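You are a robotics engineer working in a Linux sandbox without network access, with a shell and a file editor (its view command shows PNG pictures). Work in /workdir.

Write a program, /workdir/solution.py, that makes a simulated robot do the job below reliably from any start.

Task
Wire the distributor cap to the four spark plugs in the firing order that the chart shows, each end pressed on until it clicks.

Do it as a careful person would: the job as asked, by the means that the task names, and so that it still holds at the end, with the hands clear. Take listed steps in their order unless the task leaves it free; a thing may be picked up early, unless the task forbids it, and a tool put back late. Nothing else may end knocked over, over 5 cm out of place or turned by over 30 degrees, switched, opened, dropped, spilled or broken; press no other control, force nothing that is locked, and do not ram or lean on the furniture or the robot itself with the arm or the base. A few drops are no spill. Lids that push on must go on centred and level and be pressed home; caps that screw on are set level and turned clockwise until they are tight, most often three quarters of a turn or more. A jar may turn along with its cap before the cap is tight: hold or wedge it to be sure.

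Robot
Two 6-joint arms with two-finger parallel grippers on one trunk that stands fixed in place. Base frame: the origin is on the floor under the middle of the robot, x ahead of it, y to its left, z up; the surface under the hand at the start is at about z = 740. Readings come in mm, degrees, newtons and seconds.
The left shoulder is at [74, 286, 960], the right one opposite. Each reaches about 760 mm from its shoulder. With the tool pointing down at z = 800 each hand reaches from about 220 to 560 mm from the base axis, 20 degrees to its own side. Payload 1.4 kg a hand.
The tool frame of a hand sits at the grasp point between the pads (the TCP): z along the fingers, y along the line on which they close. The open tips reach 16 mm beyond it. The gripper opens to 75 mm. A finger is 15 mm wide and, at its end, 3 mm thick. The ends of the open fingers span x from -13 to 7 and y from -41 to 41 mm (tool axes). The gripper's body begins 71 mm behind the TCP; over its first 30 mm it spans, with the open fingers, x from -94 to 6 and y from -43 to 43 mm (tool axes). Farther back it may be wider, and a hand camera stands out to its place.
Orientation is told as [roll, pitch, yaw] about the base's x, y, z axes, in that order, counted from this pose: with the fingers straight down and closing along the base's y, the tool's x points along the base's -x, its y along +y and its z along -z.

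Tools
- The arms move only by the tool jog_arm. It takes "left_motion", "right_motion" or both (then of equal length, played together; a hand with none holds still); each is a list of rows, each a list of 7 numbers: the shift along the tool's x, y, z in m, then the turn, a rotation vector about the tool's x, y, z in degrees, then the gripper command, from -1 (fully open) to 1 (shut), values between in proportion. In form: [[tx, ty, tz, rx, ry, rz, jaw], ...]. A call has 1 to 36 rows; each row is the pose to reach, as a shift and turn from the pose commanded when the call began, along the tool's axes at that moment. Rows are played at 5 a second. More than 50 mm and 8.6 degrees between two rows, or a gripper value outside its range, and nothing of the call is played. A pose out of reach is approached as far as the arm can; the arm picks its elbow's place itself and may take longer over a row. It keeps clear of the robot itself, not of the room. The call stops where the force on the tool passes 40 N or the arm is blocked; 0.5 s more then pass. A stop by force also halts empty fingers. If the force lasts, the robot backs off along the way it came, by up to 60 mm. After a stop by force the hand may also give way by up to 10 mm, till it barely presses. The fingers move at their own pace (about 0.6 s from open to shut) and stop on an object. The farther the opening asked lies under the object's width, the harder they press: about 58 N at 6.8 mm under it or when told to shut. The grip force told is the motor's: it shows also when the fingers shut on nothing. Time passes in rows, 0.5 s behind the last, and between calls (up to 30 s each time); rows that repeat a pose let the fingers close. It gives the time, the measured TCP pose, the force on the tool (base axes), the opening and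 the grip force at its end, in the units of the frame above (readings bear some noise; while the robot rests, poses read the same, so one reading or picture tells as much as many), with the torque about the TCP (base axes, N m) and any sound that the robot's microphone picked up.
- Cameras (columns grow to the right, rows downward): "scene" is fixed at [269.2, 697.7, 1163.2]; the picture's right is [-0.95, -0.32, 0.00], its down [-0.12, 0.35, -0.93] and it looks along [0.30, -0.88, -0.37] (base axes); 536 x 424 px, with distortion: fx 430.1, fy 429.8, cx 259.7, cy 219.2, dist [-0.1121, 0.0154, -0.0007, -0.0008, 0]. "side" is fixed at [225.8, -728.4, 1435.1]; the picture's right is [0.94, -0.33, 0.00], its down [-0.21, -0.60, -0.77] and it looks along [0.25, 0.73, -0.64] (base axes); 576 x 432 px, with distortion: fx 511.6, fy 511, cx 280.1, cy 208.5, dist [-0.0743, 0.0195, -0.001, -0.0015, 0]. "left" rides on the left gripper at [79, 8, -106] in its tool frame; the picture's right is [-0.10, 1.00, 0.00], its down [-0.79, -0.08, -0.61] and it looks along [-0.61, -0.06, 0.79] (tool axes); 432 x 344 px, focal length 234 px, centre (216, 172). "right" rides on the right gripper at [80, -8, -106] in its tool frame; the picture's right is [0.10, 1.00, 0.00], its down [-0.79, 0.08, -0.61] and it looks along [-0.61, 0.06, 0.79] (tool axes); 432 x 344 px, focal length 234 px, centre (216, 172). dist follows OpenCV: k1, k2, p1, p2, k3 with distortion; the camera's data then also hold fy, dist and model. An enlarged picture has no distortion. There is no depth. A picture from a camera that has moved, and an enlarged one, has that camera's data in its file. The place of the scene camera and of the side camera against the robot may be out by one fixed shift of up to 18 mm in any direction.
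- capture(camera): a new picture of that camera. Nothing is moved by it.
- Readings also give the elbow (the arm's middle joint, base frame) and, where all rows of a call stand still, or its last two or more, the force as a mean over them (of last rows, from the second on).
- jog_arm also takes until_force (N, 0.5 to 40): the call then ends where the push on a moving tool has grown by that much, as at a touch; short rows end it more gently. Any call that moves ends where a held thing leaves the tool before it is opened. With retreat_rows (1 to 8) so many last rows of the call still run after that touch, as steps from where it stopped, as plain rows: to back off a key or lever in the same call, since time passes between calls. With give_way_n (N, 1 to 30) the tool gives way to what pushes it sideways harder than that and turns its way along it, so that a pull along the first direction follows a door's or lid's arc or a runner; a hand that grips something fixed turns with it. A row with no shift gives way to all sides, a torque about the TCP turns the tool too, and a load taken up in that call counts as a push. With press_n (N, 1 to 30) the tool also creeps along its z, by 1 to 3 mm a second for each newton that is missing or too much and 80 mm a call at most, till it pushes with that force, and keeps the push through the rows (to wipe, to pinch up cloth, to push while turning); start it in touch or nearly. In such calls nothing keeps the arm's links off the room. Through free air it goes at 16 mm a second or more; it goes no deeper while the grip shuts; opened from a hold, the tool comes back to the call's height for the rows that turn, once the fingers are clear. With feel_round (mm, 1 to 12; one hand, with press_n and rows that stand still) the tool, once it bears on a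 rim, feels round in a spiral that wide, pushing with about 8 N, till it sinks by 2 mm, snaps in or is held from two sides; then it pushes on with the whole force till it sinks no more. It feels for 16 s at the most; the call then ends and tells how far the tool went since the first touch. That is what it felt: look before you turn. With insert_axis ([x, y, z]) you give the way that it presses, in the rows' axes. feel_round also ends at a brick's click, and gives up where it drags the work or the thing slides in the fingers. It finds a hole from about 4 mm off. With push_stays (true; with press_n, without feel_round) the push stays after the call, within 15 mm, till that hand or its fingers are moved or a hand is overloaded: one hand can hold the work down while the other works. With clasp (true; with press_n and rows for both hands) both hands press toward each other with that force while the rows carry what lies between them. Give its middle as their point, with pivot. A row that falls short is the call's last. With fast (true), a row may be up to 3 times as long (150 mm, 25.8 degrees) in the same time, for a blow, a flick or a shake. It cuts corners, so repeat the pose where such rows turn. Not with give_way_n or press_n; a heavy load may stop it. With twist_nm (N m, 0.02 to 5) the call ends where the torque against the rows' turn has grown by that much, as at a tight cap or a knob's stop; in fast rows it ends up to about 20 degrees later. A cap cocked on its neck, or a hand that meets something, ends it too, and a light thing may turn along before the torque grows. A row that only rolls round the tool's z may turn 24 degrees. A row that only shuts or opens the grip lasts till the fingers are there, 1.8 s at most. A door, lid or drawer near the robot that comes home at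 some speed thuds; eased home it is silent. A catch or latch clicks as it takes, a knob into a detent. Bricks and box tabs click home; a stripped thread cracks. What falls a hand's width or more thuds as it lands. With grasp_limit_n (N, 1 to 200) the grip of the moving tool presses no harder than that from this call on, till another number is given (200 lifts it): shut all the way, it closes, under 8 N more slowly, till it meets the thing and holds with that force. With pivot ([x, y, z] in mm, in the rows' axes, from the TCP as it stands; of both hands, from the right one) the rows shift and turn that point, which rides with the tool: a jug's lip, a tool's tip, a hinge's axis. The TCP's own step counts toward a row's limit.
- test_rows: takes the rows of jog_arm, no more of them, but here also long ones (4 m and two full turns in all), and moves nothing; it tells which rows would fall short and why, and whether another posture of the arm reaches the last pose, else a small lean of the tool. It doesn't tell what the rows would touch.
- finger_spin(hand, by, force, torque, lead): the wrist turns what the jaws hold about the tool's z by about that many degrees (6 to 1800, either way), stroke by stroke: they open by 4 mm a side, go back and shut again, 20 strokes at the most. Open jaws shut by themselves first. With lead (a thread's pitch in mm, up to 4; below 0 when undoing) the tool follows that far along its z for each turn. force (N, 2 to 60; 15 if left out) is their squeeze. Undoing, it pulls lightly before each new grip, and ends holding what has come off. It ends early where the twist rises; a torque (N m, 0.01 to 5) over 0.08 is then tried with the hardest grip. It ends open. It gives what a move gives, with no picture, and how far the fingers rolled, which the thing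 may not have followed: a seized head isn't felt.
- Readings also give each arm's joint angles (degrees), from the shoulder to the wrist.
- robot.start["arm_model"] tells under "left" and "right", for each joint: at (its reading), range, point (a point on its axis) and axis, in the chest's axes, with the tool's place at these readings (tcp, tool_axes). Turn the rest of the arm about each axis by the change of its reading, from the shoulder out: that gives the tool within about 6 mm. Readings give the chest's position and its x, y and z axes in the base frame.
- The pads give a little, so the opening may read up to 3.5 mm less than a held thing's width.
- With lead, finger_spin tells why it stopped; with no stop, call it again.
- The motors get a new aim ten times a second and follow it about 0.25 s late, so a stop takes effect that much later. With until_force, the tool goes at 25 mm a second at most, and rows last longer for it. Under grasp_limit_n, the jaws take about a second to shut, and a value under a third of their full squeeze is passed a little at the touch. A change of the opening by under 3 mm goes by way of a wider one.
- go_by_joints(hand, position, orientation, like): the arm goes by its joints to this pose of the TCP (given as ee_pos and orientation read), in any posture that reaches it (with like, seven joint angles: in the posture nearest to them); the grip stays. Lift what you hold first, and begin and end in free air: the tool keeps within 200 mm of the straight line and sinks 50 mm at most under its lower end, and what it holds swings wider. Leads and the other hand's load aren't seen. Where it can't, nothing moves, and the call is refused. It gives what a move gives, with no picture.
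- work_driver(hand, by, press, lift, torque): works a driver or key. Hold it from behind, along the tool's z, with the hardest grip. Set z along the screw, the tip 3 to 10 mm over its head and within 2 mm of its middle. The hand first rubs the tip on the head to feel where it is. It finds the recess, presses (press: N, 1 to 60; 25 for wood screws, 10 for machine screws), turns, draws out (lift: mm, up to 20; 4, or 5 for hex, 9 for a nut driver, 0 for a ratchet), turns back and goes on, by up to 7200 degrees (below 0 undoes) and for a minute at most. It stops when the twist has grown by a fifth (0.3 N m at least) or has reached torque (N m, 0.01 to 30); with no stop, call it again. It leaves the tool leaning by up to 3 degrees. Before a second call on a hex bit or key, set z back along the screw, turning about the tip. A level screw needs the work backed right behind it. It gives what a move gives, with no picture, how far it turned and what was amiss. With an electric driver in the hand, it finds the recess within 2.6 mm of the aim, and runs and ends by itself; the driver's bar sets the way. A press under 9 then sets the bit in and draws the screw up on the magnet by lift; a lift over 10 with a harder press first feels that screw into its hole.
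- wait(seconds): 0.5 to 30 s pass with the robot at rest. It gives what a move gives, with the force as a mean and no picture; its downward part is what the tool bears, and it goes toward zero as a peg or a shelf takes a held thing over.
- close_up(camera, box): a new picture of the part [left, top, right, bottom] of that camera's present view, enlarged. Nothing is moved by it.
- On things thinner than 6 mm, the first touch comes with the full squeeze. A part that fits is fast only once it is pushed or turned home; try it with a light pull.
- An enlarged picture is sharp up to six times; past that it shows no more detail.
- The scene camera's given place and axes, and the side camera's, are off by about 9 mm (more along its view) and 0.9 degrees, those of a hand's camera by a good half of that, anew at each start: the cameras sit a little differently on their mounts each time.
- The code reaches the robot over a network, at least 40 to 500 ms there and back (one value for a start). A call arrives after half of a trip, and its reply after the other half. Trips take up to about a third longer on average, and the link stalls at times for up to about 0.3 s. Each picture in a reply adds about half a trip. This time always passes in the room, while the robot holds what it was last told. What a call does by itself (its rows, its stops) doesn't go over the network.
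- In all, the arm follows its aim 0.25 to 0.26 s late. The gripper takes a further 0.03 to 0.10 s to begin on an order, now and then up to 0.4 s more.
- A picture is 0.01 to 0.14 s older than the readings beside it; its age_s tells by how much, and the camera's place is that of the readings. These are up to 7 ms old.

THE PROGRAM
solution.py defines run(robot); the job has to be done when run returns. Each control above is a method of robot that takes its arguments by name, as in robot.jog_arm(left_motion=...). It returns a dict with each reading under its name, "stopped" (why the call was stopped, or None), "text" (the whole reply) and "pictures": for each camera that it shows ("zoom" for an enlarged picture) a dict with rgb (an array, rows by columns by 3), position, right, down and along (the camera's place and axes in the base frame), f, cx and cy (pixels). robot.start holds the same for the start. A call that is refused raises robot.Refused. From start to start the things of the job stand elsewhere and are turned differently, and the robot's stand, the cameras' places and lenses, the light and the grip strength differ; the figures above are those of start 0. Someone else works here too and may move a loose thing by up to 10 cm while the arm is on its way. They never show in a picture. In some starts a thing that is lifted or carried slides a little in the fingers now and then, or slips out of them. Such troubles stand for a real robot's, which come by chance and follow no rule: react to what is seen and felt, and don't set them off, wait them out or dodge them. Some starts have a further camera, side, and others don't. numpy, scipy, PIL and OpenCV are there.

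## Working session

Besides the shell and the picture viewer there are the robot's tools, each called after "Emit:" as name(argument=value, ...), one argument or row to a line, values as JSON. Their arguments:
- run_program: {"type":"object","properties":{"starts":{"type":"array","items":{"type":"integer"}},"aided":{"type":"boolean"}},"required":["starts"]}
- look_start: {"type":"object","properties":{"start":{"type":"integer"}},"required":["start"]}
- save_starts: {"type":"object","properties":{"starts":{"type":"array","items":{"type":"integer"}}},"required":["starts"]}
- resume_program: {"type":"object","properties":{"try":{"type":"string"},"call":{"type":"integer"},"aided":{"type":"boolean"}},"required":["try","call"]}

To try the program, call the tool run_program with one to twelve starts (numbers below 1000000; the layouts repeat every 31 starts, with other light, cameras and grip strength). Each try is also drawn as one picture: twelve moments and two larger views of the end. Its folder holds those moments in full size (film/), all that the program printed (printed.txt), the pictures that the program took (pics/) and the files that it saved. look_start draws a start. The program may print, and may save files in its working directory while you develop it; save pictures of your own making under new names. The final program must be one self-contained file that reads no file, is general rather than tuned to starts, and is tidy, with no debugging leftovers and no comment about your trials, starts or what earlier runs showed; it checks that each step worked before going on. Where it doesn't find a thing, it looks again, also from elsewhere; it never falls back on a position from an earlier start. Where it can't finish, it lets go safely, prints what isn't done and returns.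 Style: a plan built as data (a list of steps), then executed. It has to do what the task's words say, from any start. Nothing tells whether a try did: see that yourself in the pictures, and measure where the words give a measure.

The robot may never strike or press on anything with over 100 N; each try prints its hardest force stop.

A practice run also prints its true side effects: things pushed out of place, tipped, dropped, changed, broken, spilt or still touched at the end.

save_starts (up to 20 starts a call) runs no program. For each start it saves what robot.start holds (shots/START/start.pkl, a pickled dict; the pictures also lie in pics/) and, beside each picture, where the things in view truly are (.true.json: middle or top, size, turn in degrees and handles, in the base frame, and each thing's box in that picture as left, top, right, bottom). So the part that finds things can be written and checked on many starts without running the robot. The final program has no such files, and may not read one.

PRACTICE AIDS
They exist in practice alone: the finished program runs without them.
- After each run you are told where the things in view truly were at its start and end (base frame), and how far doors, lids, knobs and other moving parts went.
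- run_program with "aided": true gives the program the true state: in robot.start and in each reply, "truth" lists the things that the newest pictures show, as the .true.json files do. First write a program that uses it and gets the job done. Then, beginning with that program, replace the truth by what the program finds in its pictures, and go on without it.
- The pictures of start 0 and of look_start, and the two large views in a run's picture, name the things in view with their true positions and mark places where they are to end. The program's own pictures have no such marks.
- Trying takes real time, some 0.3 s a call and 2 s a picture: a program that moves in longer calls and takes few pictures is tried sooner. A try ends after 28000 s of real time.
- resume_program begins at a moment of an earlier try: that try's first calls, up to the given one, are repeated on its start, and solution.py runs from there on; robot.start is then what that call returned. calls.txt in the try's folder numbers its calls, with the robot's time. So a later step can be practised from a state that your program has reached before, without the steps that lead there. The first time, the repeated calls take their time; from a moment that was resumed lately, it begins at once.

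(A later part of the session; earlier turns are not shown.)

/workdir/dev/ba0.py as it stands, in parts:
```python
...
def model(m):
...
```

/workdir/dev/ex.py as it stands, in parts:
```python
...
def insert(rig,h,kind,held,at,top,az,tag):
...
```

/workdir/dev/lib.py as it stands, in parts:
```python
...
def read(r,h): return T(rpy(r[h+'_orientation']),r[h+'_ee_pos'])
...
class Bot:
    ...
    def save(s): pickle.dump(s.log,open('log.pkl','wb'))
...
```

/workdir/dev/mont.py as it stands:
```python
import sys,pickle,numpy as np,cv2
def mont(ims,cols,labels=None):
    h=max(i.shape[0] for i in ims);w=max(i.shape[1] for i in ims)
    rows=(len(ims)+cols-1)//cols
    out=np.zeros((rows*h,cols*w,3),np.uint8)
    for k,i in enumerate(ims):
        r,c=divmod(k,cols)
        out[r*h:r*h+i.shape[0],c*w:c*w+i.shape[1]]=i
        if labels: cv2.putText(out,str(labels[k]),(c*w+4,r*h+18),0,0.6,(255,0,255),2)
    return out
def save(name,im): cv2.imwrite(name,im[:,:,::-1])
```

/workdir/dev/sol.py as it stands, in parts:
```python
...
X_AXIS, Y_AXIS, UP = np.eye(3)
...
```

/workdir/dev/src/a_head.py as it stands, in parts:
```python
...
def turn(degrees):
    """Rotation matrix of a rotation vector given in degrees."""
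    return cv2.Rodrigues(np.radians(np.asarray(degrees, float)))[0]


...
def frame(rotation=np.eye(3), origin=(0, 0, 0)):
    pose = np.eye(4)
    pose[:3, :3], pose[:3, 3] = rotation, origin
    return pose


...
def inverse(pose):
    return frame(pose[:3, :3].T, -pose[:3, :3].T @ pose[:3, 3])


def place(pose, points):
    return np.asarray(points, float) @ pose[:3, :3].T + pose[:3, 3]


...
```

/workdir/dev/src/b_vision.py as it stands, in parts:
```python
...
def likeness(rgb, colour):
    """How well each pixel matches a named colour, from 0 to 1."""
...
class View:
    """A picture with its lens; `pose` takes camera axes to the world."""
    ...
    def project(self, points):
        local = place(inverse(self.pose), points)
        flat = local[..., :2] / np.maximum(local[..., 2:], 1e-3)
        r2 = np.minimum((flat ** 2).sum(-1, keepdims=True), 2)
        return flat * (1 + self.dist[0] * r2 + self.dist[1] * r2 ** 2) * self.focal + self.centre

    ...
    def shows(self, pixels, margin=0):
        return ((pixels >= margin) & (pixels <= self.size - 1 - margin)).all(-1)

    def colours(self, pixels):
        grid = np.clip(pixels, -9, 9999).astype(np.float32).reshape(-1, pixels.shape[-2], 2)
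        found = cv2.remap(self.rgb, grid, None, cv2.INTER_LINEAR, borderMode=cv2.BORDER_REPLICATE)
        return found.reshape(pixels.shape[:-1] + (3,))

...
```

View /workdir/view/s0.png

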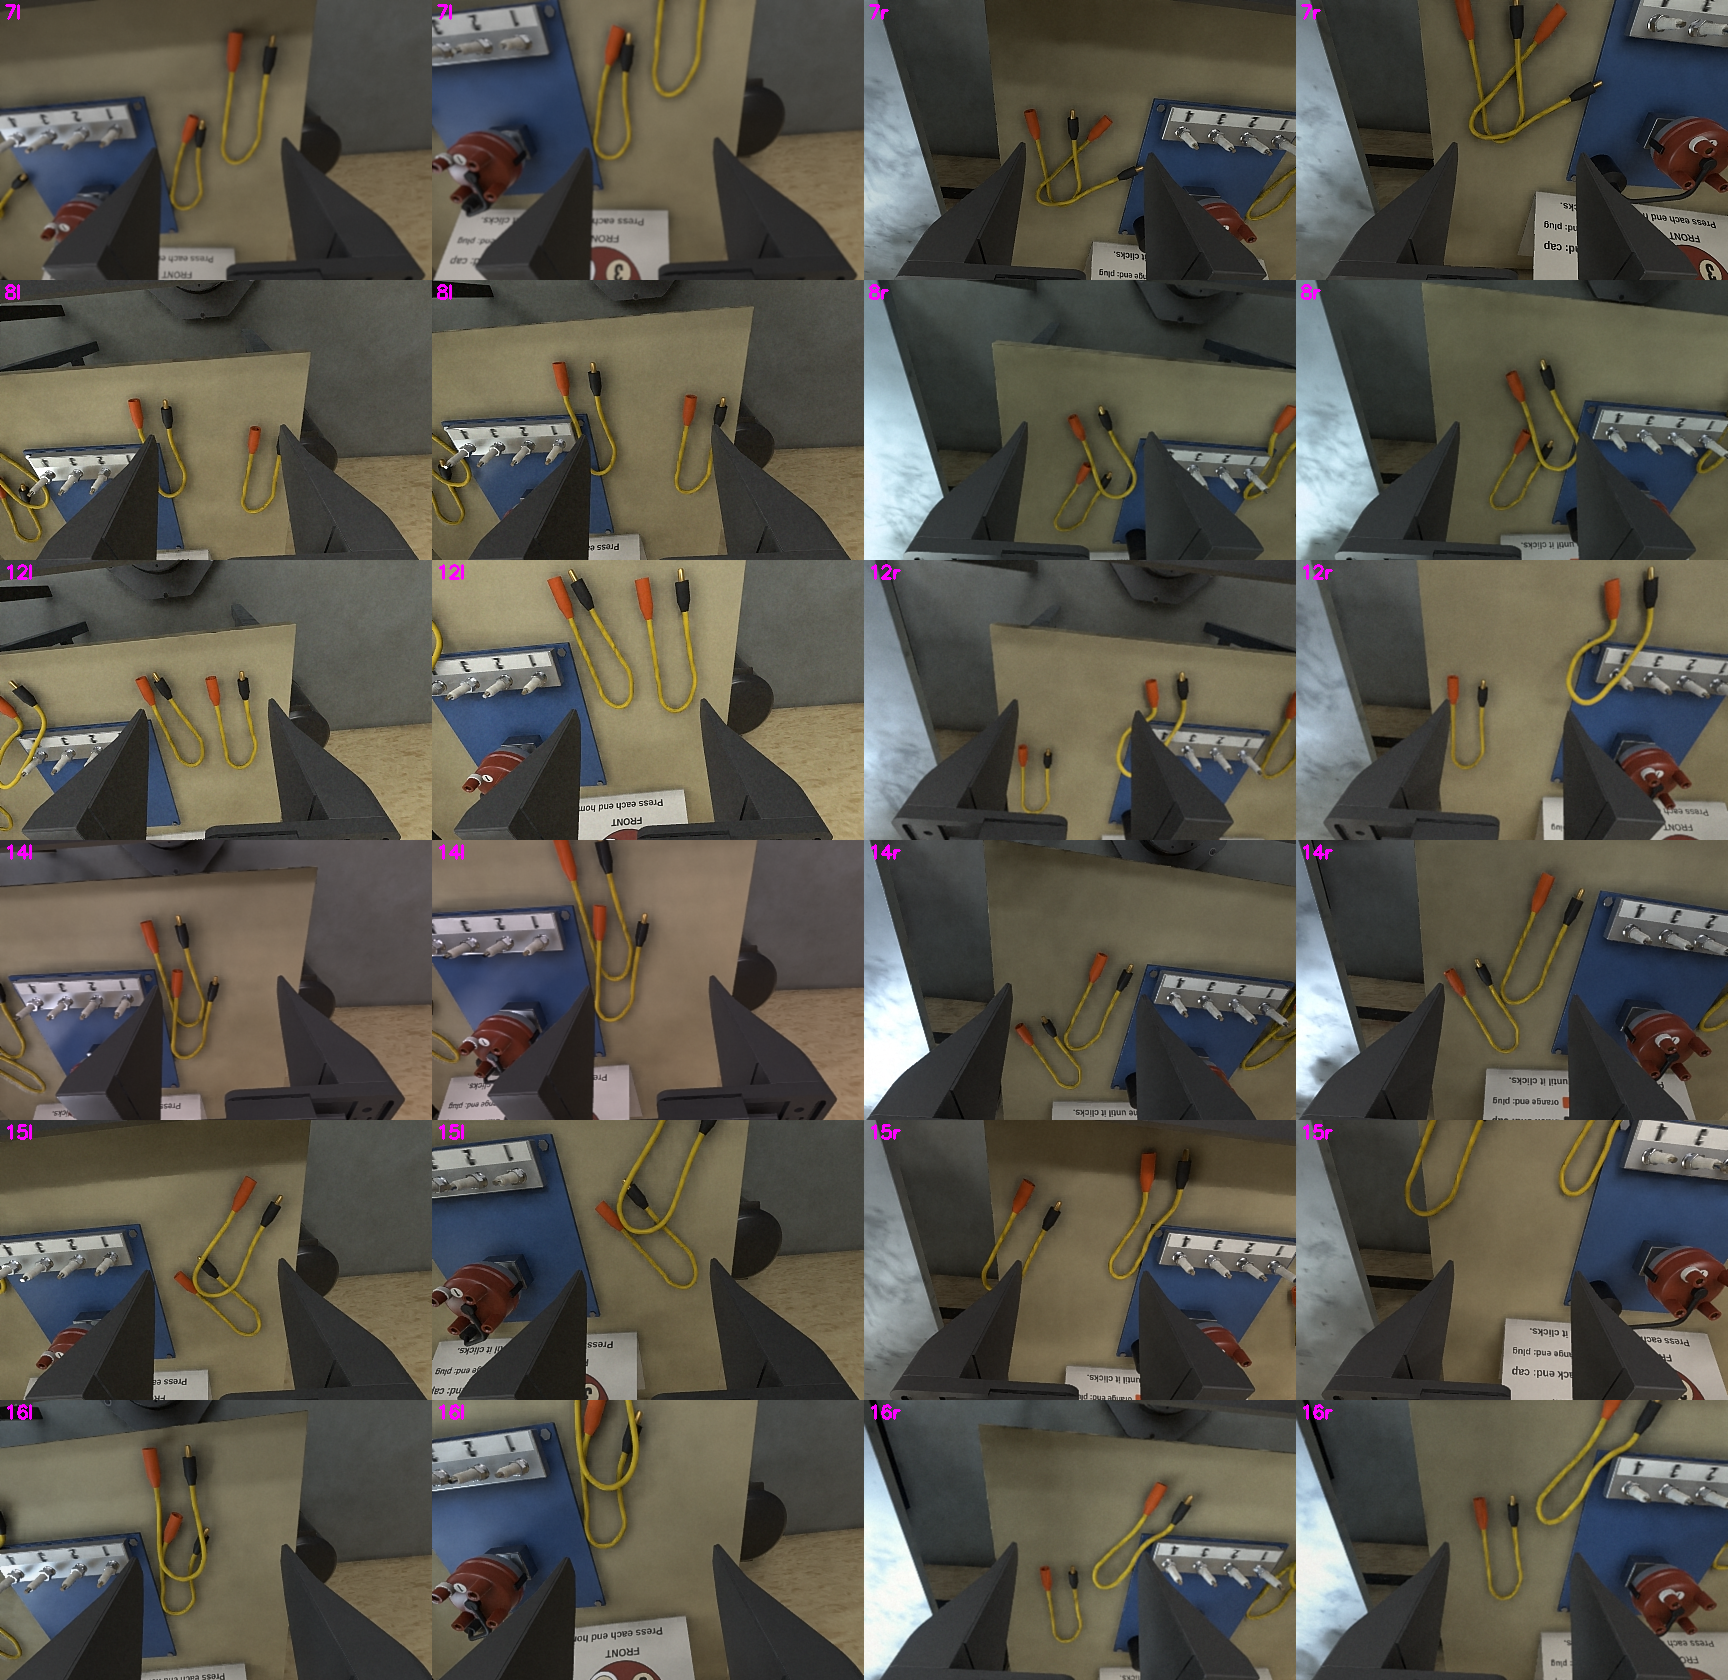

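View /workdir/view/s1.png

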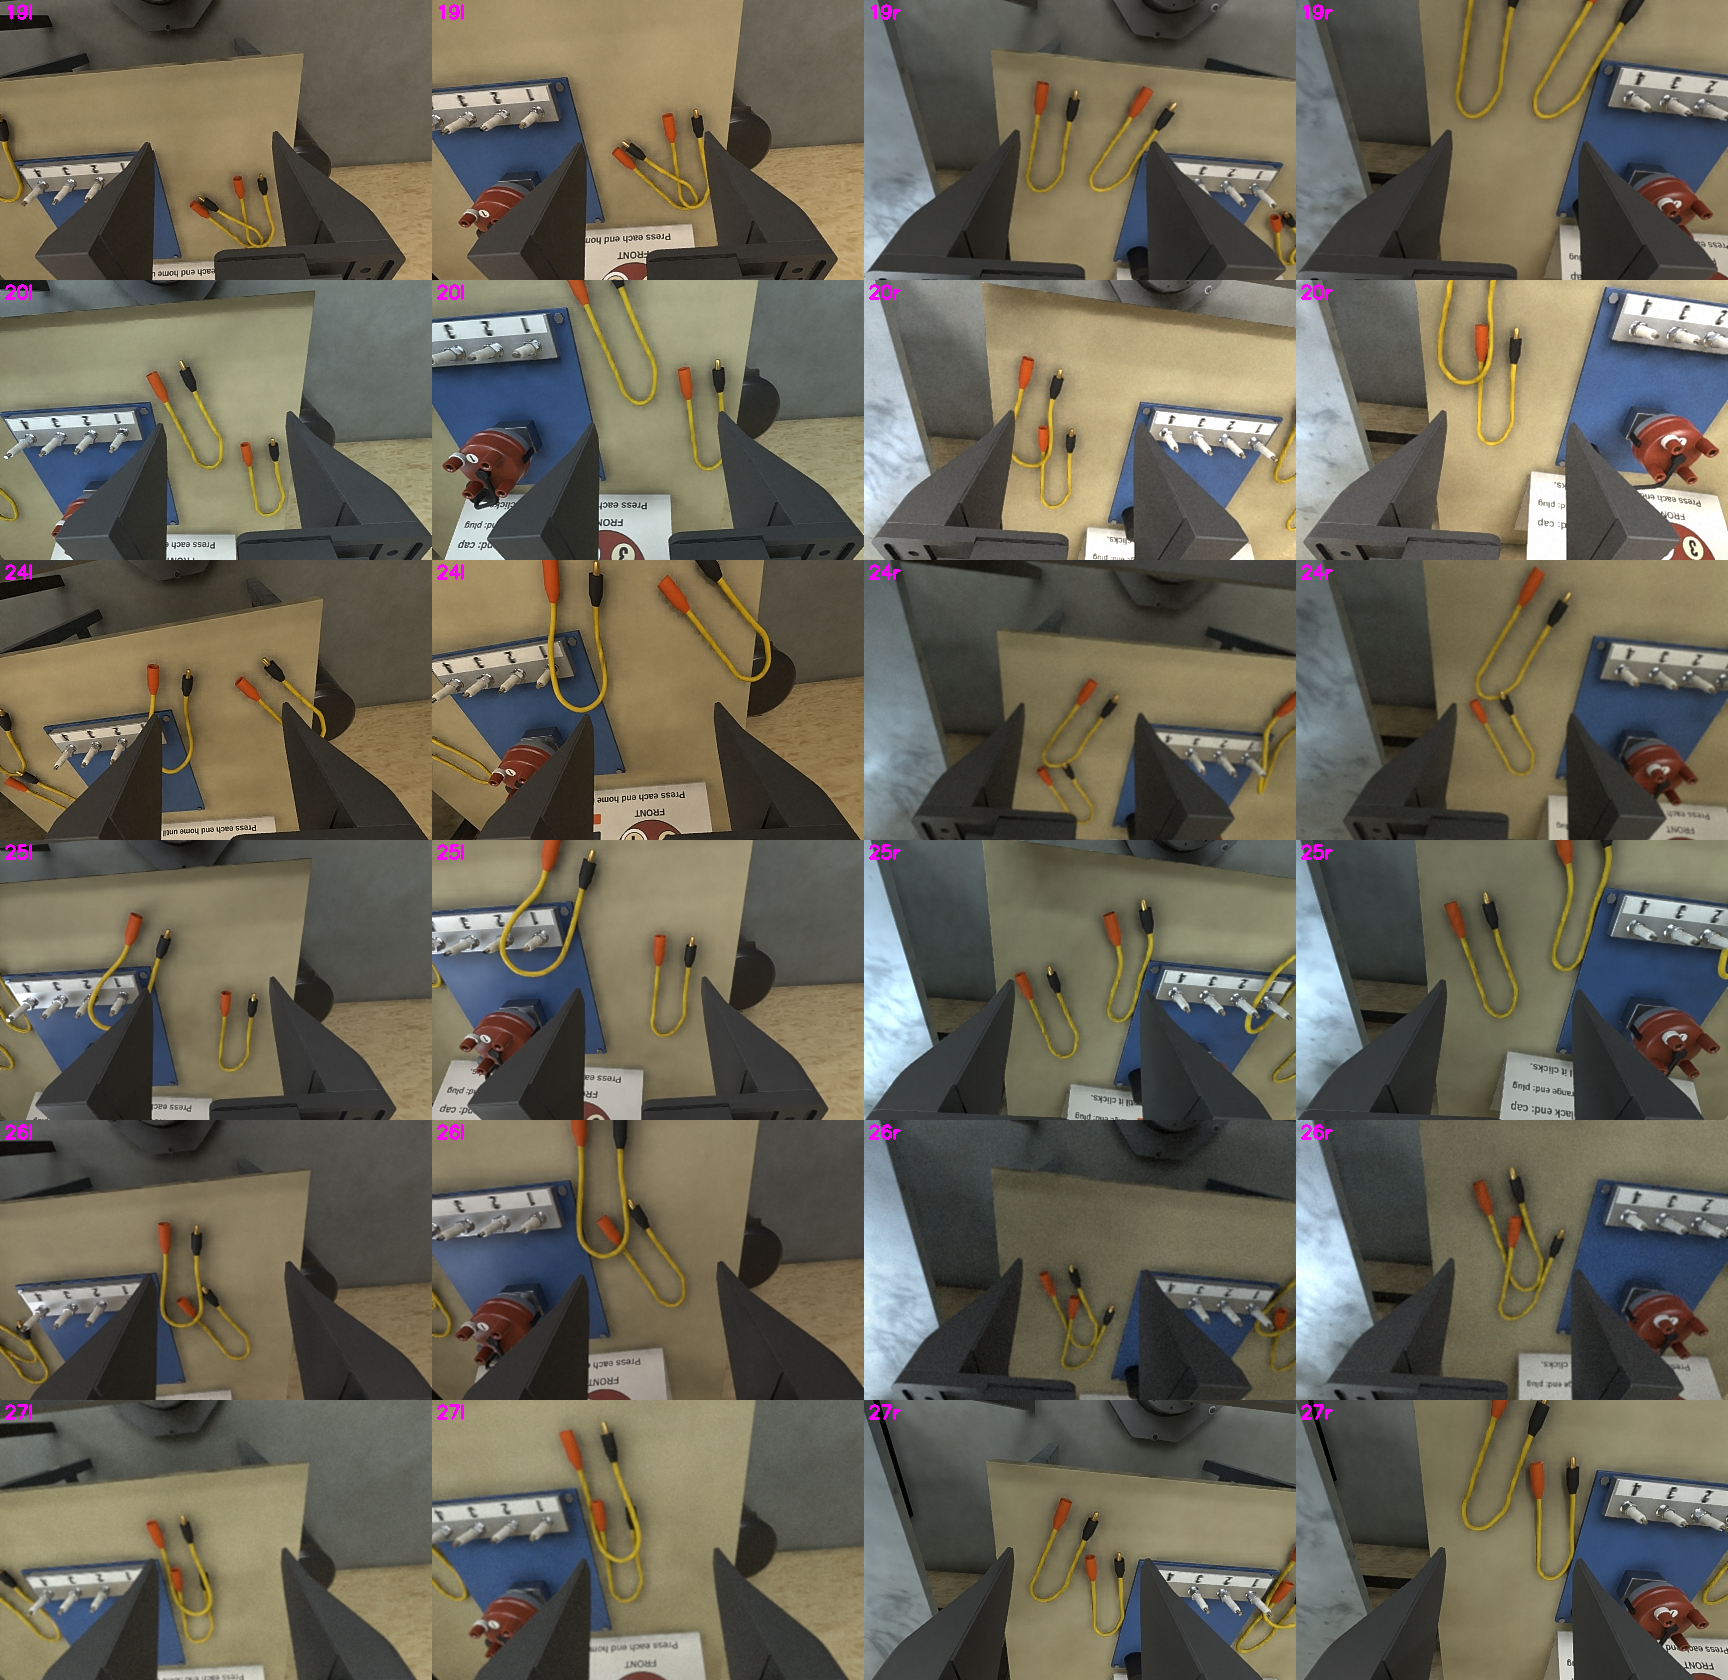

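```bash
cd /workdir; python3 - <<'E'
import sys;sys.path.insert(0,'dev')
from dbg import *
ims=[]
for s in (7,8,24):
    L=pickle.load(open(f'runs/015_start{s}/log.pkl','rb'))
    P=L[0][2]['pictures'];print(s,list(P))
    pose,state,_=pickle.load(open(f'runs/015_start{s}/survey_right400.pkl','rb'));print(state[:4])
    B=frame(turn(state[3]*UP),state[:3])
    r=[r for n,k,r in L if n=='capture'][-1]
    vs=[View(P['scene']),View(r['pictures']['right'],pose)]+([View(P['side'])] if 'side' in P else [View(P['right'])])
    for v in vs:
        im=np.clip(v.rgb*1.2,0,255).astype(np.uint8).copy()
        def line(a,b,c):
            p=place(B,np.linspace(a,b,60));loc=place(inverse(v.pose),p)
            for u in v.project(p[loc[:,2]>30]):cv2.circle(im,tuple(int(x) for x in u),1,c,-1)
        line((-300,-390,0),(300,-390,0),(0,255,0));line((-300,390,0),(300,390,0),(0,255,0));line((-300,-390,0),(-300,390,0),(0,255,0))
        line((-300,-430,130),(300,-430,130),(255,0,255))
        line((125,-200,0),(125,300,0),(0,255,255))
        ims.append(im)
save('view/a.png',mont(ims,3))
E
```

```text
7 ['scene', 'right', 'left', 'side']
[452.9 -66.9 740.5  -0.2]
8 ['scene', 'right', 'left', 'side']
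[ 555.2 -168.6  740.6    0. ]
24 ['scene', 'right', 'left', 'side']
[555.3 -67.2 739.9   0.2]
```

View /workdir/view/a.png

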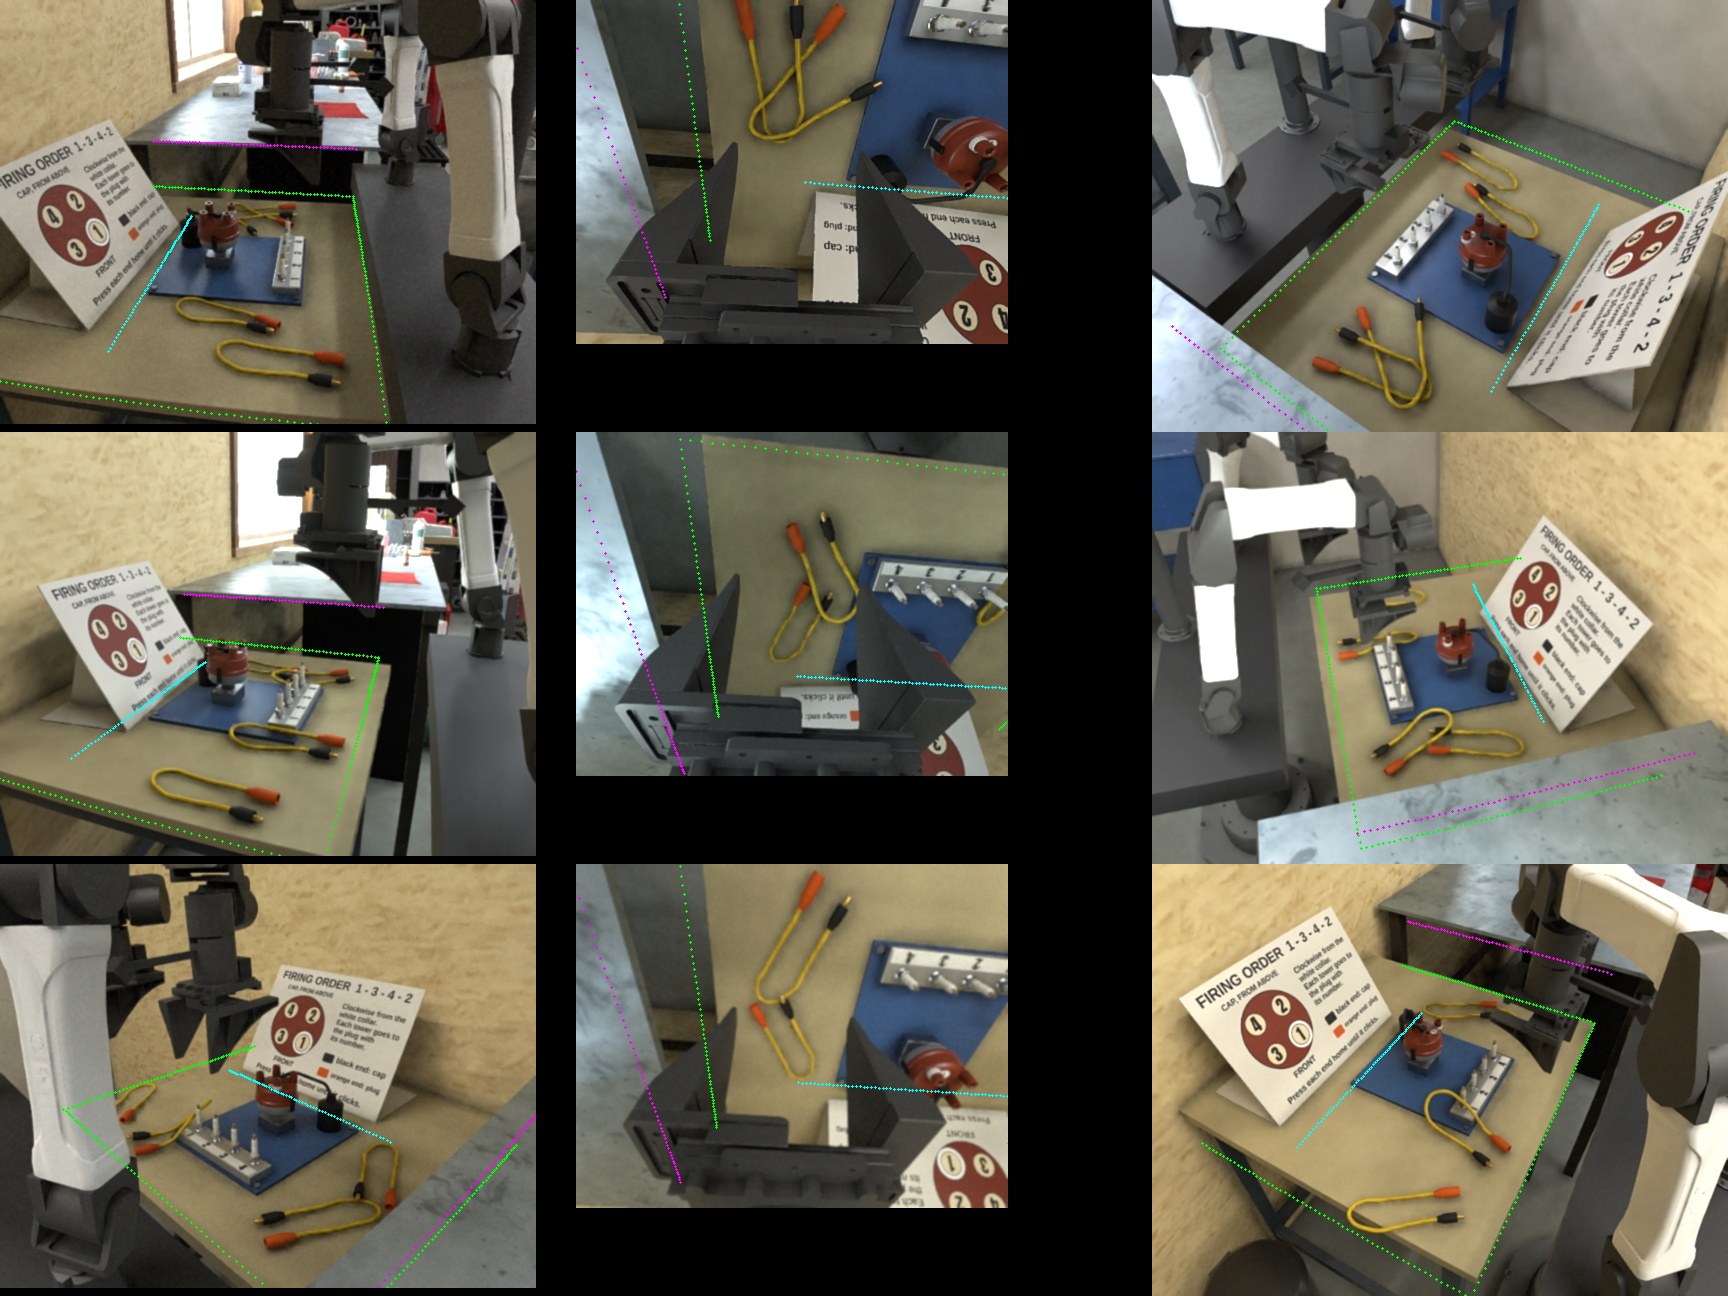

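```bash
cd /workdir; cat > dev/t12.py <<'E'
import sys;sys.path.insert(0,'dev')
from ex import *
np.set_printoptions(precision=0)
for s in (7,8,12,14,15,16,19,20,24,25,26,27):
    L=pickle.load(open(f'runs/015_start{s}/log.pkl','rb'))
    caps=[(k['camera'],r) for n,k,r in L if n=='capture']
    for h in HANDS:
        out=[]
        for x,(c,r) in zip((260,400),[x for x in caps[-4:] if x[0]==h]):
            pose,state,_=pickle.load(open(f'runs/015_start{s}/survey_{h}{x}.pkl','rb'))
            B=frame(turn(state[3]*UP),state[:3]);v=View(r['pictures'][h],pose)
            g=np.array([(a,SIDE[h]*b,0) for a in range(-250,0,10) for b in range(150,330,10)])
            px=v.project(place(B,g));px=px[v.shows(px,3)&(px[:,1]<150)]
            out.append(np.median(v.colours(px),0))
            if x==260:
                col={}
                for t in r['truth']:
                    if 'end' in t['name'] and (t['centre'][1]-state[1])*SIDE[h]>0:
                        u=v.project(np.array(t['centre'],float));
                        if v.shows(u,5):
                            w=v.rgb[int(u[1])-5:int(u[1])+6,int(u[0])-5:int(u[0])+6].reshape(-1,3)
                            k=np.argsort(w.sum(1))[12] if t['name'][0]=='b' else np.argsort(-w[:,0]/w[:,1])[12]
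                            col[t['name'][0]]=w[k]
                fing=np.median(v.rgb[240:260,125:145].reshape(-1,3),0)
                y=v.rgb[likeness(v.rgb,'yellow')>.8];y=np.median(y,0);bl=np.median(v.rgb[likeness(v.rgb,'blue')>.8],0)
        print(s,h[0],*out,'o',col.get('o'),'k',col.get('b'),'y',y,'bl',bl,'f',fing)
E
python3 dev/t12.py
```

```text
7 l [107.  96.  72.] [116. 105.  79.] o [125.  51.  18.] k [24. 23. 21.] y [130. 109.  38.] bl [45. 61. 92.] f [33. 30. 26.]
7 r [81. 74. 54.] [83. 75. 53.] o [103.  40.  12.] k [19. 17. 15.] y [96. 81. 23.] bl [37. 52. 75.] f [32. 30. 27.]
8 l [135. 125.  94.] [124. 114.  85.] o [162.  70.  30.] k [35. 33. 32.] y [127. 106.  32.] bl [54. 72. 99.] f [36. 33. 27.]
8 r [87. 86. 65.] [84. 83. 61.] o [113.  48.  16.] k [20. 20. 14.] y [109.  98.  31.] bl [34. 52. 75.] f [30. 31. 29.]
12 l [135. 121.  92.] [144. 133.  97.] o [154.  64.  21.] k [28. 28. 25.] y [157. 133.  41.] bl [ 58.  78. 111.] f [40. 38. 31.]
12 r [125. 116.  89.] [125. 116.  89.] o [138.  56.  19.] k [27. 26. 24.] y [124. 105.  35.] bl [50. 67. 96.] f [42. 40. 36.]
14 l [124. 107.  89.] [129. 110.  90.] o [139.  53.  22.] k [32. 25. 21.] y [115.  89.  30.] bl [ 52.  65. 102.] f [35. 30. 28.]
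14 r [93. 87. 69.] [91. 85. 66.] o [103.  57.  17.] k [20. 19. 17.] y [94. 80. 25.] bl [37. 50. 73.] f [34. 32. 29.]
15 l [117. 107.  79.] [109. 100.  73.] o [127.  51.  18.] k [26. 22. 13.] y [136. 115.  36.] bl [44. 63. 93.] f [34. 32. 26.]
15 r [111.  99.  72.] [120. 107.  79.] o [96. 36.  9.] k [21. 18. 14.] y [129. 105.  31.] bl [48. 64. 91.] f [37. 33. 29.]
16 l [110. 102.  77.] [112. 105.  81.] o [132.  57.  26.] k [29. 31. 31.] y [119. 101.  31.] bl [46. 61. 88.] f [32. 30. 27.]
16 r [104. 100.  78.] [98. 94. 73.] o [122.  51.  21.] k [28. 27. 22.] y [147. 129.  43.] bl [46. 62. 88.] f [39. 38. 35.]
19 l [155. 137.  98.] [162. 142. 102.] o [155.  60.  17.] k [32. 26. 17.] y [152. 121.  39.] bl [ 58.  76. 104.] f [41. 35. 26.]
19 r [128. 113.  80.] [135. 121.  86.] o [147.  60.  21.] k [29. 26. 22.] y [152. 126.  40.] bl [ 58.  78. 111.] f [43. 40. 34.]
20 l [156. 155. 123.] [148. 145. 112.] o [163.  73.  27.] k [34. 36. 34.] y [170. 154.  51.] bl [ 56.  83. 125.] f [45. 45. 41.]
20 r [186. 167. 126.] [190. 166. 122.] o [208.  85.  33.] k [45. 42. 38.] y [197. 163.  55.] bl [ 82. 107. 149.] f [84. 83. 79.]
24 l [133. 111.  75.] [143. 122.  82.] o [153. 131.  91.] k [127. 109.  75.] y [148. 116.  32.] bl [ 59.  77. 103.] f [41. 35. 25.]
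24 r [120. 109.  79.] [120. 108.  77.] o [154.  63.  21.] k [32. 29. 24.] y [134. 112.  36.] bl [51. 70. 96.] f [37. 35. 29.]
25 l [138. 129. 101.] [145. 133. 103.] o [140.  58.  22.] k [26. 25. 22.] y [149. 126.  42.] bl [ 59.  78. 112.] f [37. 34. 29.]
25 r [113. 111.  87.] [111. 109.  83.] o [125.  56.  18.] k [24. 25. 24.] y [149. 136.  46.] bl [ 49.  69. 100.] f [42. 43. 40.]
26 l [137. 122.  93.] [122. 108.  81.] o [124.  48.  14.] k [25. 23. 20.] y [129. 105.  34.] bl [51. 66. 94.] f [35. 32. 27.]
26 r [95. 91. 71.] [110. 104.  80.] o [114.  47.  17.] k [21. 23. 19.] y [104.  90.  29.] bl [39. 56. 82.] f [31. 31. 28.]
27 l [160. 151. 116.] [147. 139. 104.] o [161.  69.  25.] k [65. 58. 34.] y [150. 129.  41.] bl [ 65.  87. 123.] f [45. 43. 36.]
27 r [122. 114.  86.] [120. 112.  83.] o [146.  61.  22.] k [29. 27. 20.] y [144. 124.  38.] bl [ 58.  81. 117.] f [43. 42. 37.]
```

```bash
cd /workdir; cp -r dev/src dev/src_old; cp dev/sol.py dev/sol_old.py; cat > dev/src/a_head.py <<'E'
"""Wires a distributor cap to four spark plugs, with both hands and by the hands' cameras.

One hand lifts a lead by one end and the other takes the hanging end. Both carry the lead over
the board, and each lines its end up with its post and presses until the end is heard to snap.
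Lengths are in mm, angles in degrees and forces in newtons; poses are 4 x 4 matrices.
"""
from collections import namedtuple

import cv2
import numpy as np
from scipy.spatial.transform import Rotation

X_AXIS, Y_AXIS, UP = np.eye(3)
HANDS = ("left", "right")
OTHER = {"left": "right", "right": "left"}
SIDE = {"left": 1, "right": -1}
TABLE = 740.0


class Trouble(Exception):
    """A step did not work."""


# ---------------------------------------------------------------- geometry

def length(v):
    return np.linalg.norm(v, axis=-1)


def unit(v):
    return np.asarray(v, float) / np.maximum(length(v), 1e-9)[..., None]


def dot(a, b):
    return (a * b).sum(-1)


def turn(axis, degrees):
    """Rotation matrices about an axis."""
    vectors = np.nan_to_num(np.radians(np.asarray(degrees, float))[..., None] * axis)
    return Rotation.from_rotvec(vectors.reshape(-1, 3)).as_matrix().reshape(vectors.shape + (3,))


def angle_between(a, b):
    return np.degrees(np.arccos(np.clip(dot(unit(a), unit(b)), -1, 1)))


def angle_about(axis, a, b):
    """The signed angle from a to b, seen along an axis."""
    return np.degrees(np.arctan2(dot(axis, np.cross(a, b)), dot(a, b) - dot(a, axis) * dot(b, axis)))


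def heading(v):
    return angle_about(UP, X_AXIS, v)


def frame(rotation=np.eye(3), origin=(0, 0, 0)):
    pose = np.zeros(np.broadcast_shapes(np.shape(rotation)[:-2], np.shape(origin)[:-1]) + (4, 4))
    pose[..., :3, :3], pose[..., :3, 3], pose[..., 3, 3] = rotation, origin, 1
    return pose


def shift(by):
    return frame(origin=by)


def inverse(pose):
    return np.linalg.inv(pose)


def rotate(pose, vectors):
    return (pose[..., :3, :3] @ np.asarray(vectors, float)[..., None])[..., 0]


def place(pose, points):
    return rotate(pose, points) + pose[..., :3, 3]


def nudge(step):
    """Pose of a step: three shifts, then a rotation vector."""
    return frame(turn(step[3:], 1), step[:3])


def step_of(pose):
    return np.r_[pose[:3, 3], np.degrees(Rotation.from_matrix(pose[:3, :3]).as_rotvec())]


def squared_up(columns):
    u, _, v = np.linalg.svd(np.array(columns, float).T)
    return u @ v


def tool_pose(position, pitch=0, yaw=0, roll=0):
    """Tool pose in the robot's own terms; a negative pitch points the fingers ahead."""
    return frame(turn(UP, yaw) @ turn(Y_AXIS, pitch) @ turn(X_AXIS, roll) @ np.diag([-1.0, 1, -1]), position)


def grid(*axes):
    return np.stack(np.meshgrid(*axes, indexing="ij"), -1).reshape(-1, len(axes)).astype(float)


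def ramp(x, low, high):
    return np.clip((x - low) / (high - low), 0, 1)


def scatter_of(*sigmas):
    return np.diag(np.square(np.array(sigmas, float)))
E
cat > dev/t13.py <<'E'
import sys,pickle,time;sys.path.insert(0,'/workdir/dev')
exec(open('/workdir/dev/src/a_head.py').read())
np.set_printoptions(suppress=True,precision=2,linewidth=200)
JOINTS=[0,1,3,4,5,6]
class Chain:
    """The joints of one arm: a swivel, three parallel hinges and a wrist of two joints."""

    def __init__(self, model, chest):
        self.home = np.array(model["at"])[JOINTS]
        self.limits = np.array(model["range"])[JOINTS]
        self.points = np.array(model["point"])[JOINTS] + chest
        self.axes = unit(np.array(model["axis"])[JOINTS])
        self.tool = frame(squared_up(model["tool_axes"]), np.add(model["tcp"], chest))
        self.wrist = self.points[5] + self.axes[5] * dot(self.axes[5], self.points[4] - self.points[5])

    def joint(self, k, change):
        rotation = turn(self.axes[k], change)
        return frame(rotation, self.points[k] - rotation @ self.points[k])

    def forward(self, angles):
        """The tool's pose, and a point and the direction of each joint's axis."""
        pose, points, axes = np.eye(4), [], []
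        for k in range(6):
            pose = pose @ self.joint(k, angles[..., k] - self.home[k])
            points.append(place(pose, self.points[k]))
            axes.append(rotate(pose, self.axes[k]))
        return pose @ self.tool, np.stack(points, -2), np.stack(axes, -2)

    def solve(self, goal):
        """The joint angles that reach `goal`, limits aside; not a number where it is too far."""
        (base, shoulder, elbow, hinge), (swivel, across, _, _, tilt, roll) = self.points[:4], self.axes
        motion = goal @ inverse(self.tool)
        first = angle_about(swivel, self.wrist - base, place(motion, self.wrist) - base)
        motion = self.joint(0, -first) @ motion
        new_roll = rotate(motion, roll)
        new_tilt = unit(np.cross(across, new_roll)) * np.sign(tilt @ np.cross(across, roll))
        total = angle_about(across, tilt, new_tilt)
        fifth = angle_about(new_tilt, across, new_roll) - angle_about(tilt, across, roll)
        reach = place(motion, self.wrist) + turn(across, total) @ (hinge - self.wrist) - shoulder
        upper, lower = elbow - shoulder, hinge - elbow
        cosine = (dot(reach, reach) - upper @ upper - lower @ lower) / (2 * length(upper) * length(lower))
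        third = np.degrees(np.arccos(np.where(np.abs(cosine) < 1, cosine, np.nan))) - angle_about(across, upper, lower)
        second = angle_about(across, upper + turn(across, third) @ lower, reach)
        sixth = angle_about(new_roll, new_tilt, rotate(motion, tilt))
        angles = self.home + np.stack([first, second, third, total - second - third, fifth, sixth], -1)
        return (angles + 180) % 360 - 180

    def room(self, angles):
        """Degrees left to the nearest joint limit."""
        return np.nan_to_num(np.minimum(angles - self.limits[:, 0], self.limits[:, 1] - angles).min(-1), nan=-99)
if __name__=='__main__':
  for i in (0,5,9):
    d=pickle.load(open(f'/workdir/shots/{i}/start.pkl','rb'))
    for h in HANDS:
        c=Chain(d['arm_model'][h],np.array(d['chest position']))
        q=np.random.uniform([-30,-20,30,-80,15,-110],[80,70,140,80,165,110],(1000,6))
        t=time.time();T=c.forward(q)[0];q2=c.solve(T);T2=c.forward(q2)[0];t=time.time()-t
        e=length(T2[:,:3,3]-T[:,:3,3]);print(h,d[h+'_ee_pos'],np.percentile(np.abs(q2-q),[50,95],axis=0).round(3).tolist(),np.percentile(e,[50,95,100]),t)
E
OMP_NUM_THREADS=1 python3 dev/t13.py
```

```text
left [266.4, 55.8, 1012.1] [[0.002, 0.005, 0.007, 0.006, 0.001, 0.002], [0.007, 0.016, 0.031, 0.03, 0.005, 0.017]] [0.04 0.06 0.07] 0.00457453727722168
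right [299.5, -144.4, 1011.8] [[0.001, 0.001, 0.001, 0.003, 0.001, 0.002], [0.008, 0.004, 0.008, 0.013, 0.004, 0.011]] [0.01 0.02 0.04] 0.004007577896118164
left [271.7, 34.6, 1012.4] [[0.002, 0.007, 0.01, 0.007, 0.001, 0.005], [0.009, 0.025, 0.048, 0.044, 0.007, 0.023]] [0.05 0.08 0.09] 0.004029035568237305
right [285.6, -271.8, 1011.6] [[0.002, 0.001, 0.002, 0.002, 0.001, 0.001], [0.004, 0.005, 0.009, 0.013, 0.003, 0.01]] [0.02 0.03 0.04] 0.003928661346435547
left [257.5, 89.0, 1012.0] [[0.002, 0.002, 0.003, 0.004, 0.001, 0.002], [0.006, 0.008, 0.016, 0.018, 0.004, 0.013]] [0.02 0.04 0.05] 0.0040547847747802734
right [310.8, -242.4, 1031.2] [[0.001, 0.004, 0.006, 0.008, 0.001, 0.003], [0.009, 0.016, 0.032, 0.037, 0.005, 0.024]] [0.03 0.05 0.06] 0.003912925720214844
```

```bash
cd /workdir; cat > dev/t14.py <<'E'
from t13 import *
d=pickle.load(open('/workdir/shots/0/start.pkl','rb'))
CH={h:Chain(d['arm_model'][h],np.array(d['chest position'])) for h in HANDS}
TOWERS = {1: (-23.0, -23.0), 3: (-23.0, 23.0), 4: (23.0, 23.0), 2: (23.0, -23.0)}
PLUGS = {1: (-135.2, 78.0), 2: (-135.2, 26.0), 3: (-135.2, -26.0), 4: (-135.2, -78.0)}
FINGER=np.array([(-3,8),(-13,-8),(1,-8),(-24,-26),(-11,-26),(1,-26),(-36,-44),(-17,-44),(1,-44),(-55,-60),(-27,-60),(0,-60)],float)
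def hand_balls(h,w):
    f=[(x,s*(w/2+3-z/8),z,8) for x,z in FINGER for s in(1,-1)]
    b=[(x,y,-86,16) for x in(-78,-44,-10) for y in(-28,0,28)]+[(-44,0,-125,36),(-44,0,-166,42),(79,8*SIDE[h],-106,18),(40,0,-112,12)]
    return np.array(f+b,float)
def balls(h,q,w):
    T,P,A=CH[h].forward(q);b=hand_balls(h,w)
    c=place(T[...,None,:,:],b[:,:3]);s=np.linspace(0,1,5)[:,None]
    arm=P[...,3:4,:]+s*(P[...,2:3,:]-P[...,3:4,:])
    return np.concatenate([c,arm],-2),np.r_[b[:,3],[42]*5]
def boxes(wired):
    B=[((-175,-125,0),(115,125,6)),((-171,-106,0),(-120,106,25)),((-145,-88,0),(-125,88,80)),((-43,-43,0),(43,43,131)),((0,-101,0),(107,0,150)),((125,-160,0),(400,230,280)),((-400,-900,0),(400,-385,145))]
    for k in wired:
        p=np.array([TOWERS[k],PLUGS[k]]);B.append(((*(p.min(0)-12),0),(*(p.max(0)+12),265)))
    return np.array(B,float)
def clear(c,r,B,origin):
    p=(c-origin)[...,None,:]
    return (length(np.maximum(np.maximum(B[:,0]-p,p-B[:,1]),0)).min(-1)-r).min(-1)
def apart(c1,r1,c2,r2): return (length(c1[...,:,None,:]-c2[...,None,:,:])-r1[:,None]-r2).min((-1,-2))
HANG=np.array([[1,2,-40,-25,12,0],[18,30,-40,-35,14,6],[38,54,-40,-65,20,14],[64,65,-43,-115,28,25],[91,70,-53,-167,36,42]])
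def grasp(slant,height): 
    c,s=np.cos(np.radians(slant)),np.sin(np.radians(slant));return frame(np.array([[-c,0,s],[0,1,0],[-s,0,-c]]),(0,0,height))
def score(h,kind,wired,origin,slant,C,az):
    X,Y,Z,tilt,yaw=C.T;m=1 if kind=='black' else -1
    G=tool_pose(np.c_[X,Y,Z]+origin,tilt-slant,yaw);q=CH[h].solve(G);rh=CH[h].room(q);q=np.nan_to_num(q)
    a,b,c,t,y=[np.interp(tilt,HANG[:,0],HANG[:,k]) for k in range(1,6)]
    cen=G[:,:3,3]+(turn(UP,yaw)@np.c_[a,m*b,c][...,None])[...,0]
    ax=(turn(UP,yaw+m*y)@turn(Y_AXIS,t))[...,2]
    c1,r1=balls(h,q,16);oh=clear(c1,r1,boxes(wired),origin)
    o=OTHER[h];out=[]
    for A in az:
        want=np.array([np.cos(np.radians(A)),np.sin(np.radians(A)),0]);x=unit(want-ax*dot(ax,want)[:,None])
        E=frame(np.stack([x,np.cross(ax,x),ax],-1),cen-23*ax);T=E@grasp(64,21)
        rs=[];hs=[];os=[]
        for back in(0,90):
            q2=CH[o].solve(T@shift((0,0,-back)));rs.append(CH[o].room(q2));c2,r2=balls(o,np.nan_to_num(q2),55)
            hs.append(apart(c1,r1,c2,r2));os.append(clear(c2,r2,boxes(wired),origin))
        out.append(np.c_[rh,np.min(rs,0),np.min(hs,0),np.minimum(oh,np.min(os,0))])
    out=np.array(out);s=(out/[12,12,25,25]).min(-1);k=s.argmax(0);i=np.arange(len(k))
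    return s[k,i],np.array(az)[k],out[k,i]
if __name__=='__main__':
  for h,kind,wired in (('left','black',[1,3]),('left','orange',[1,3,4]),('right','black',[]),('right','black',[1,3,4]),('right','orange',[1,3])):
    C=grid([-190,-140,-90],[0,100,170,240,310],[250,300,350],[15,30,45,60],np.arange(-90,91,15))
    for origin in ((505,-117,740),):
        s,az,o=score(h,kind,wired,np.array(origin),62,C,range(-90,91,15));C=C[s>0.5]
    S=[];R=[]
    for origin,sl in (((445,-55,740),62),((565,-55,740),62),((445,-180,740),62),((565,-180,740),62),((505,-117,740),75)):
        s,az,o=score(h,kind,wired,np.array(origin),sl,C,range(-90,91,15));S.append(s);R.append(np.c_[az,o])
    S=np.array(S);R=np.array(R);w=S.min(0);print(h,kind,wired,len(C))
    for i in np.argsort(-w)[:7]:print('  ',C[i],w[i].round(2),'az',R[:,i,0],'worst',R[:,i,1:].min(0).round())
E
cd dev; time OMP_NUM_THREADS=1 python3 t14.py
```

```text
left black [1, 3] 425
   [-190.  310.  250.   45.  -45.] 1.66 az [45. 45. 45. 45. 45.] worst [20. 26. 43. 43.]
   [-190.  240.  300.   30.  -60.] 1.55 az [60. 60. 60. 60. 60.] worst [22. 23. 39. 39.]
   [-190.  240.  250.   45.  -75.] 1.5 az [15. 15. 15. 15. 30.] worst [18. 23. 43. 55.]
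   [-140.  310.  250.   30.  -75.] 1.47 az [45. 45. 45. 45. 45.] worst [18. 20. 39. 63.]
   [-190.  240.  250.   30.  -90.] 1.44 az [45. 30. 30. 75. 30.] worst [17. 19. 39. 54.]
   [-190.  310.  250.   45.  -60.] 1.44 az [30. 30. 30. 45. 45.] worst [17. 28. 43. 65.]
   [-190.  310.  250.   30.  -60.] 1.42 az [60. 60. 60. 60. 60.] worst [22. 17. 39. 58.]
left orange [1, 3, 4] 79
   [-190.  310.  250.   45.  -60.] 1.16 az [45. 45. 45. 45. 45.] worst [17. 18. 29. 40.]
   [-190.  310.  250.   45.  -75.] 1.15 az [30. 45. 30. 45. 45.] worst [14. 20. 30. 51.]
   [-190.  240.  250.   45.  -90.] 1.13 az [15. 15. 15. 15. 15.] worst [14. 16. 29. 31.]
   [-140.  310.  250.   45.  -75.] 1.01 az [30. 30. 30. 30. 30.] worst [12. 23. 29. 42.]
   [-190.  310.  250.   45.  -90.] 0.82 az [ 0. 15. 30. 30. 30.] worst [10. 15. 21. 76.]
   [-190.  310.  300.   45.  -15.] 0.81 az [75. 75. 75. 75. 75.] worst [12. 40. 20. 31.]
   [-190.  310.  300.   45.  -30.] 0.81 az [60. 60. 60. 60. 60.] worst [11. 38. 20. 45.]
right black [] 188
   [-190.    0.  250.   30.   90.] 1.33 az [-90. -75. -90. -90. -90.] worst [18. 16. 33. 72.]
   [-190.    0.  250.   45.   45.] 1.21 az [-75. -75. -75. -75. -75.] worst [22. 18. 38. 30.]
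   [-190.    0.  250.   45.   60.] 1.16 az [-90. -60. -60. -60. -75.] worst [21. 14. 39. 37.]
   [-190.    0.  250.   45.   30.] 1.16 az [-75. -75. -75. -75. -75.] worst [22. 25. 29. 30.]
   [-140.    0.  250.   30.   90.] 1.15 az [-75. -75. -90. -90. -90.] worst [14. 18. 33. 62.]
   [-190.    0.  250.   45.   90.] 1.14 az [-15. -75. -90. -90. -90.] worst [14. 15. 30. 65.]
   [-90.   0. 250.  30.  75.] 1.05 az [-90. -75. -90. -90. -90.] worst [20. 13. 26. 45.]
right black [1, 3, 4] 80
   [-190.  100.  300.   30.   90.] 1.04 az [-60. -60. -90. -90. -75.] worst [13. 12. 26. 32.]
   [-190.  100.  250.   30.   75.] 0.91 az [-75. -75. -90. -90. -75.] worst [35. 11. 26. 24.]
   [-190.  100.  300.   30.   75.] 0.91 az [-75. -75. -90. -90. -75.] worst [22. 11. 26. 24.]
   [-140.  170.  250.   30.   60.] 0.78 az [-75. -75. -90. -75. -75.] worst [19. 10. 19. 33.]
   [-190.  100.  350.   30.   60.] 0.78 az [-75. -75. -90. -90. -90.] worst [ 9. 11. 20. 27.]
   [-190.    0.  350.   30.   60.] 0.77 az [-90. -90. -90. -90. -90.] worst [12. 14. 26. 19.]
   [-140.    0.  350.   30.   60.] 0.76 az [-90. -90. -90. -90. -90.] worst [ 9. 12. 26. 19.]
right orange [1, 3] 360
   [-190.  100.  300.   30.   60.] 1.45 az [-60. -60. -90. -75. -75.] worst [27. 18. 39. 36.]
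   [-190.    0.  300.   30.   75.] 1.36 az [-45. -45. -45. -45. -45.] worst [16. 22. 39. 35.]
   [-140.  170.  250.   30.   60.] 1.3 az [-60. -60. -75. -75. -60.] worst [19. 16. 39. 33.]
   [-140.  100.  350.   15.   60.] 1.3 az [-75. -75. -75. -75. -75.] worst [36. 16. 32. 60.]
   [-190.  100.  300.   15.   60.] 1.3 az [-75. -75. -75. -75. -75.] worst [48. 16. 32. 37.]
   [-90. 100. 350.  15.  60.] 1.3 az [-75. -75. -75. -75. -75.] worst [28. 17. 32. 52.]
   [-140.  100.  350.   15.   75.] 1.3 az [-60. -60. -60. -60. -60.] worst [25. 31. 32. 54.]
real	0m33.527s
user	0m30.271s
sys	0m3.247s
```

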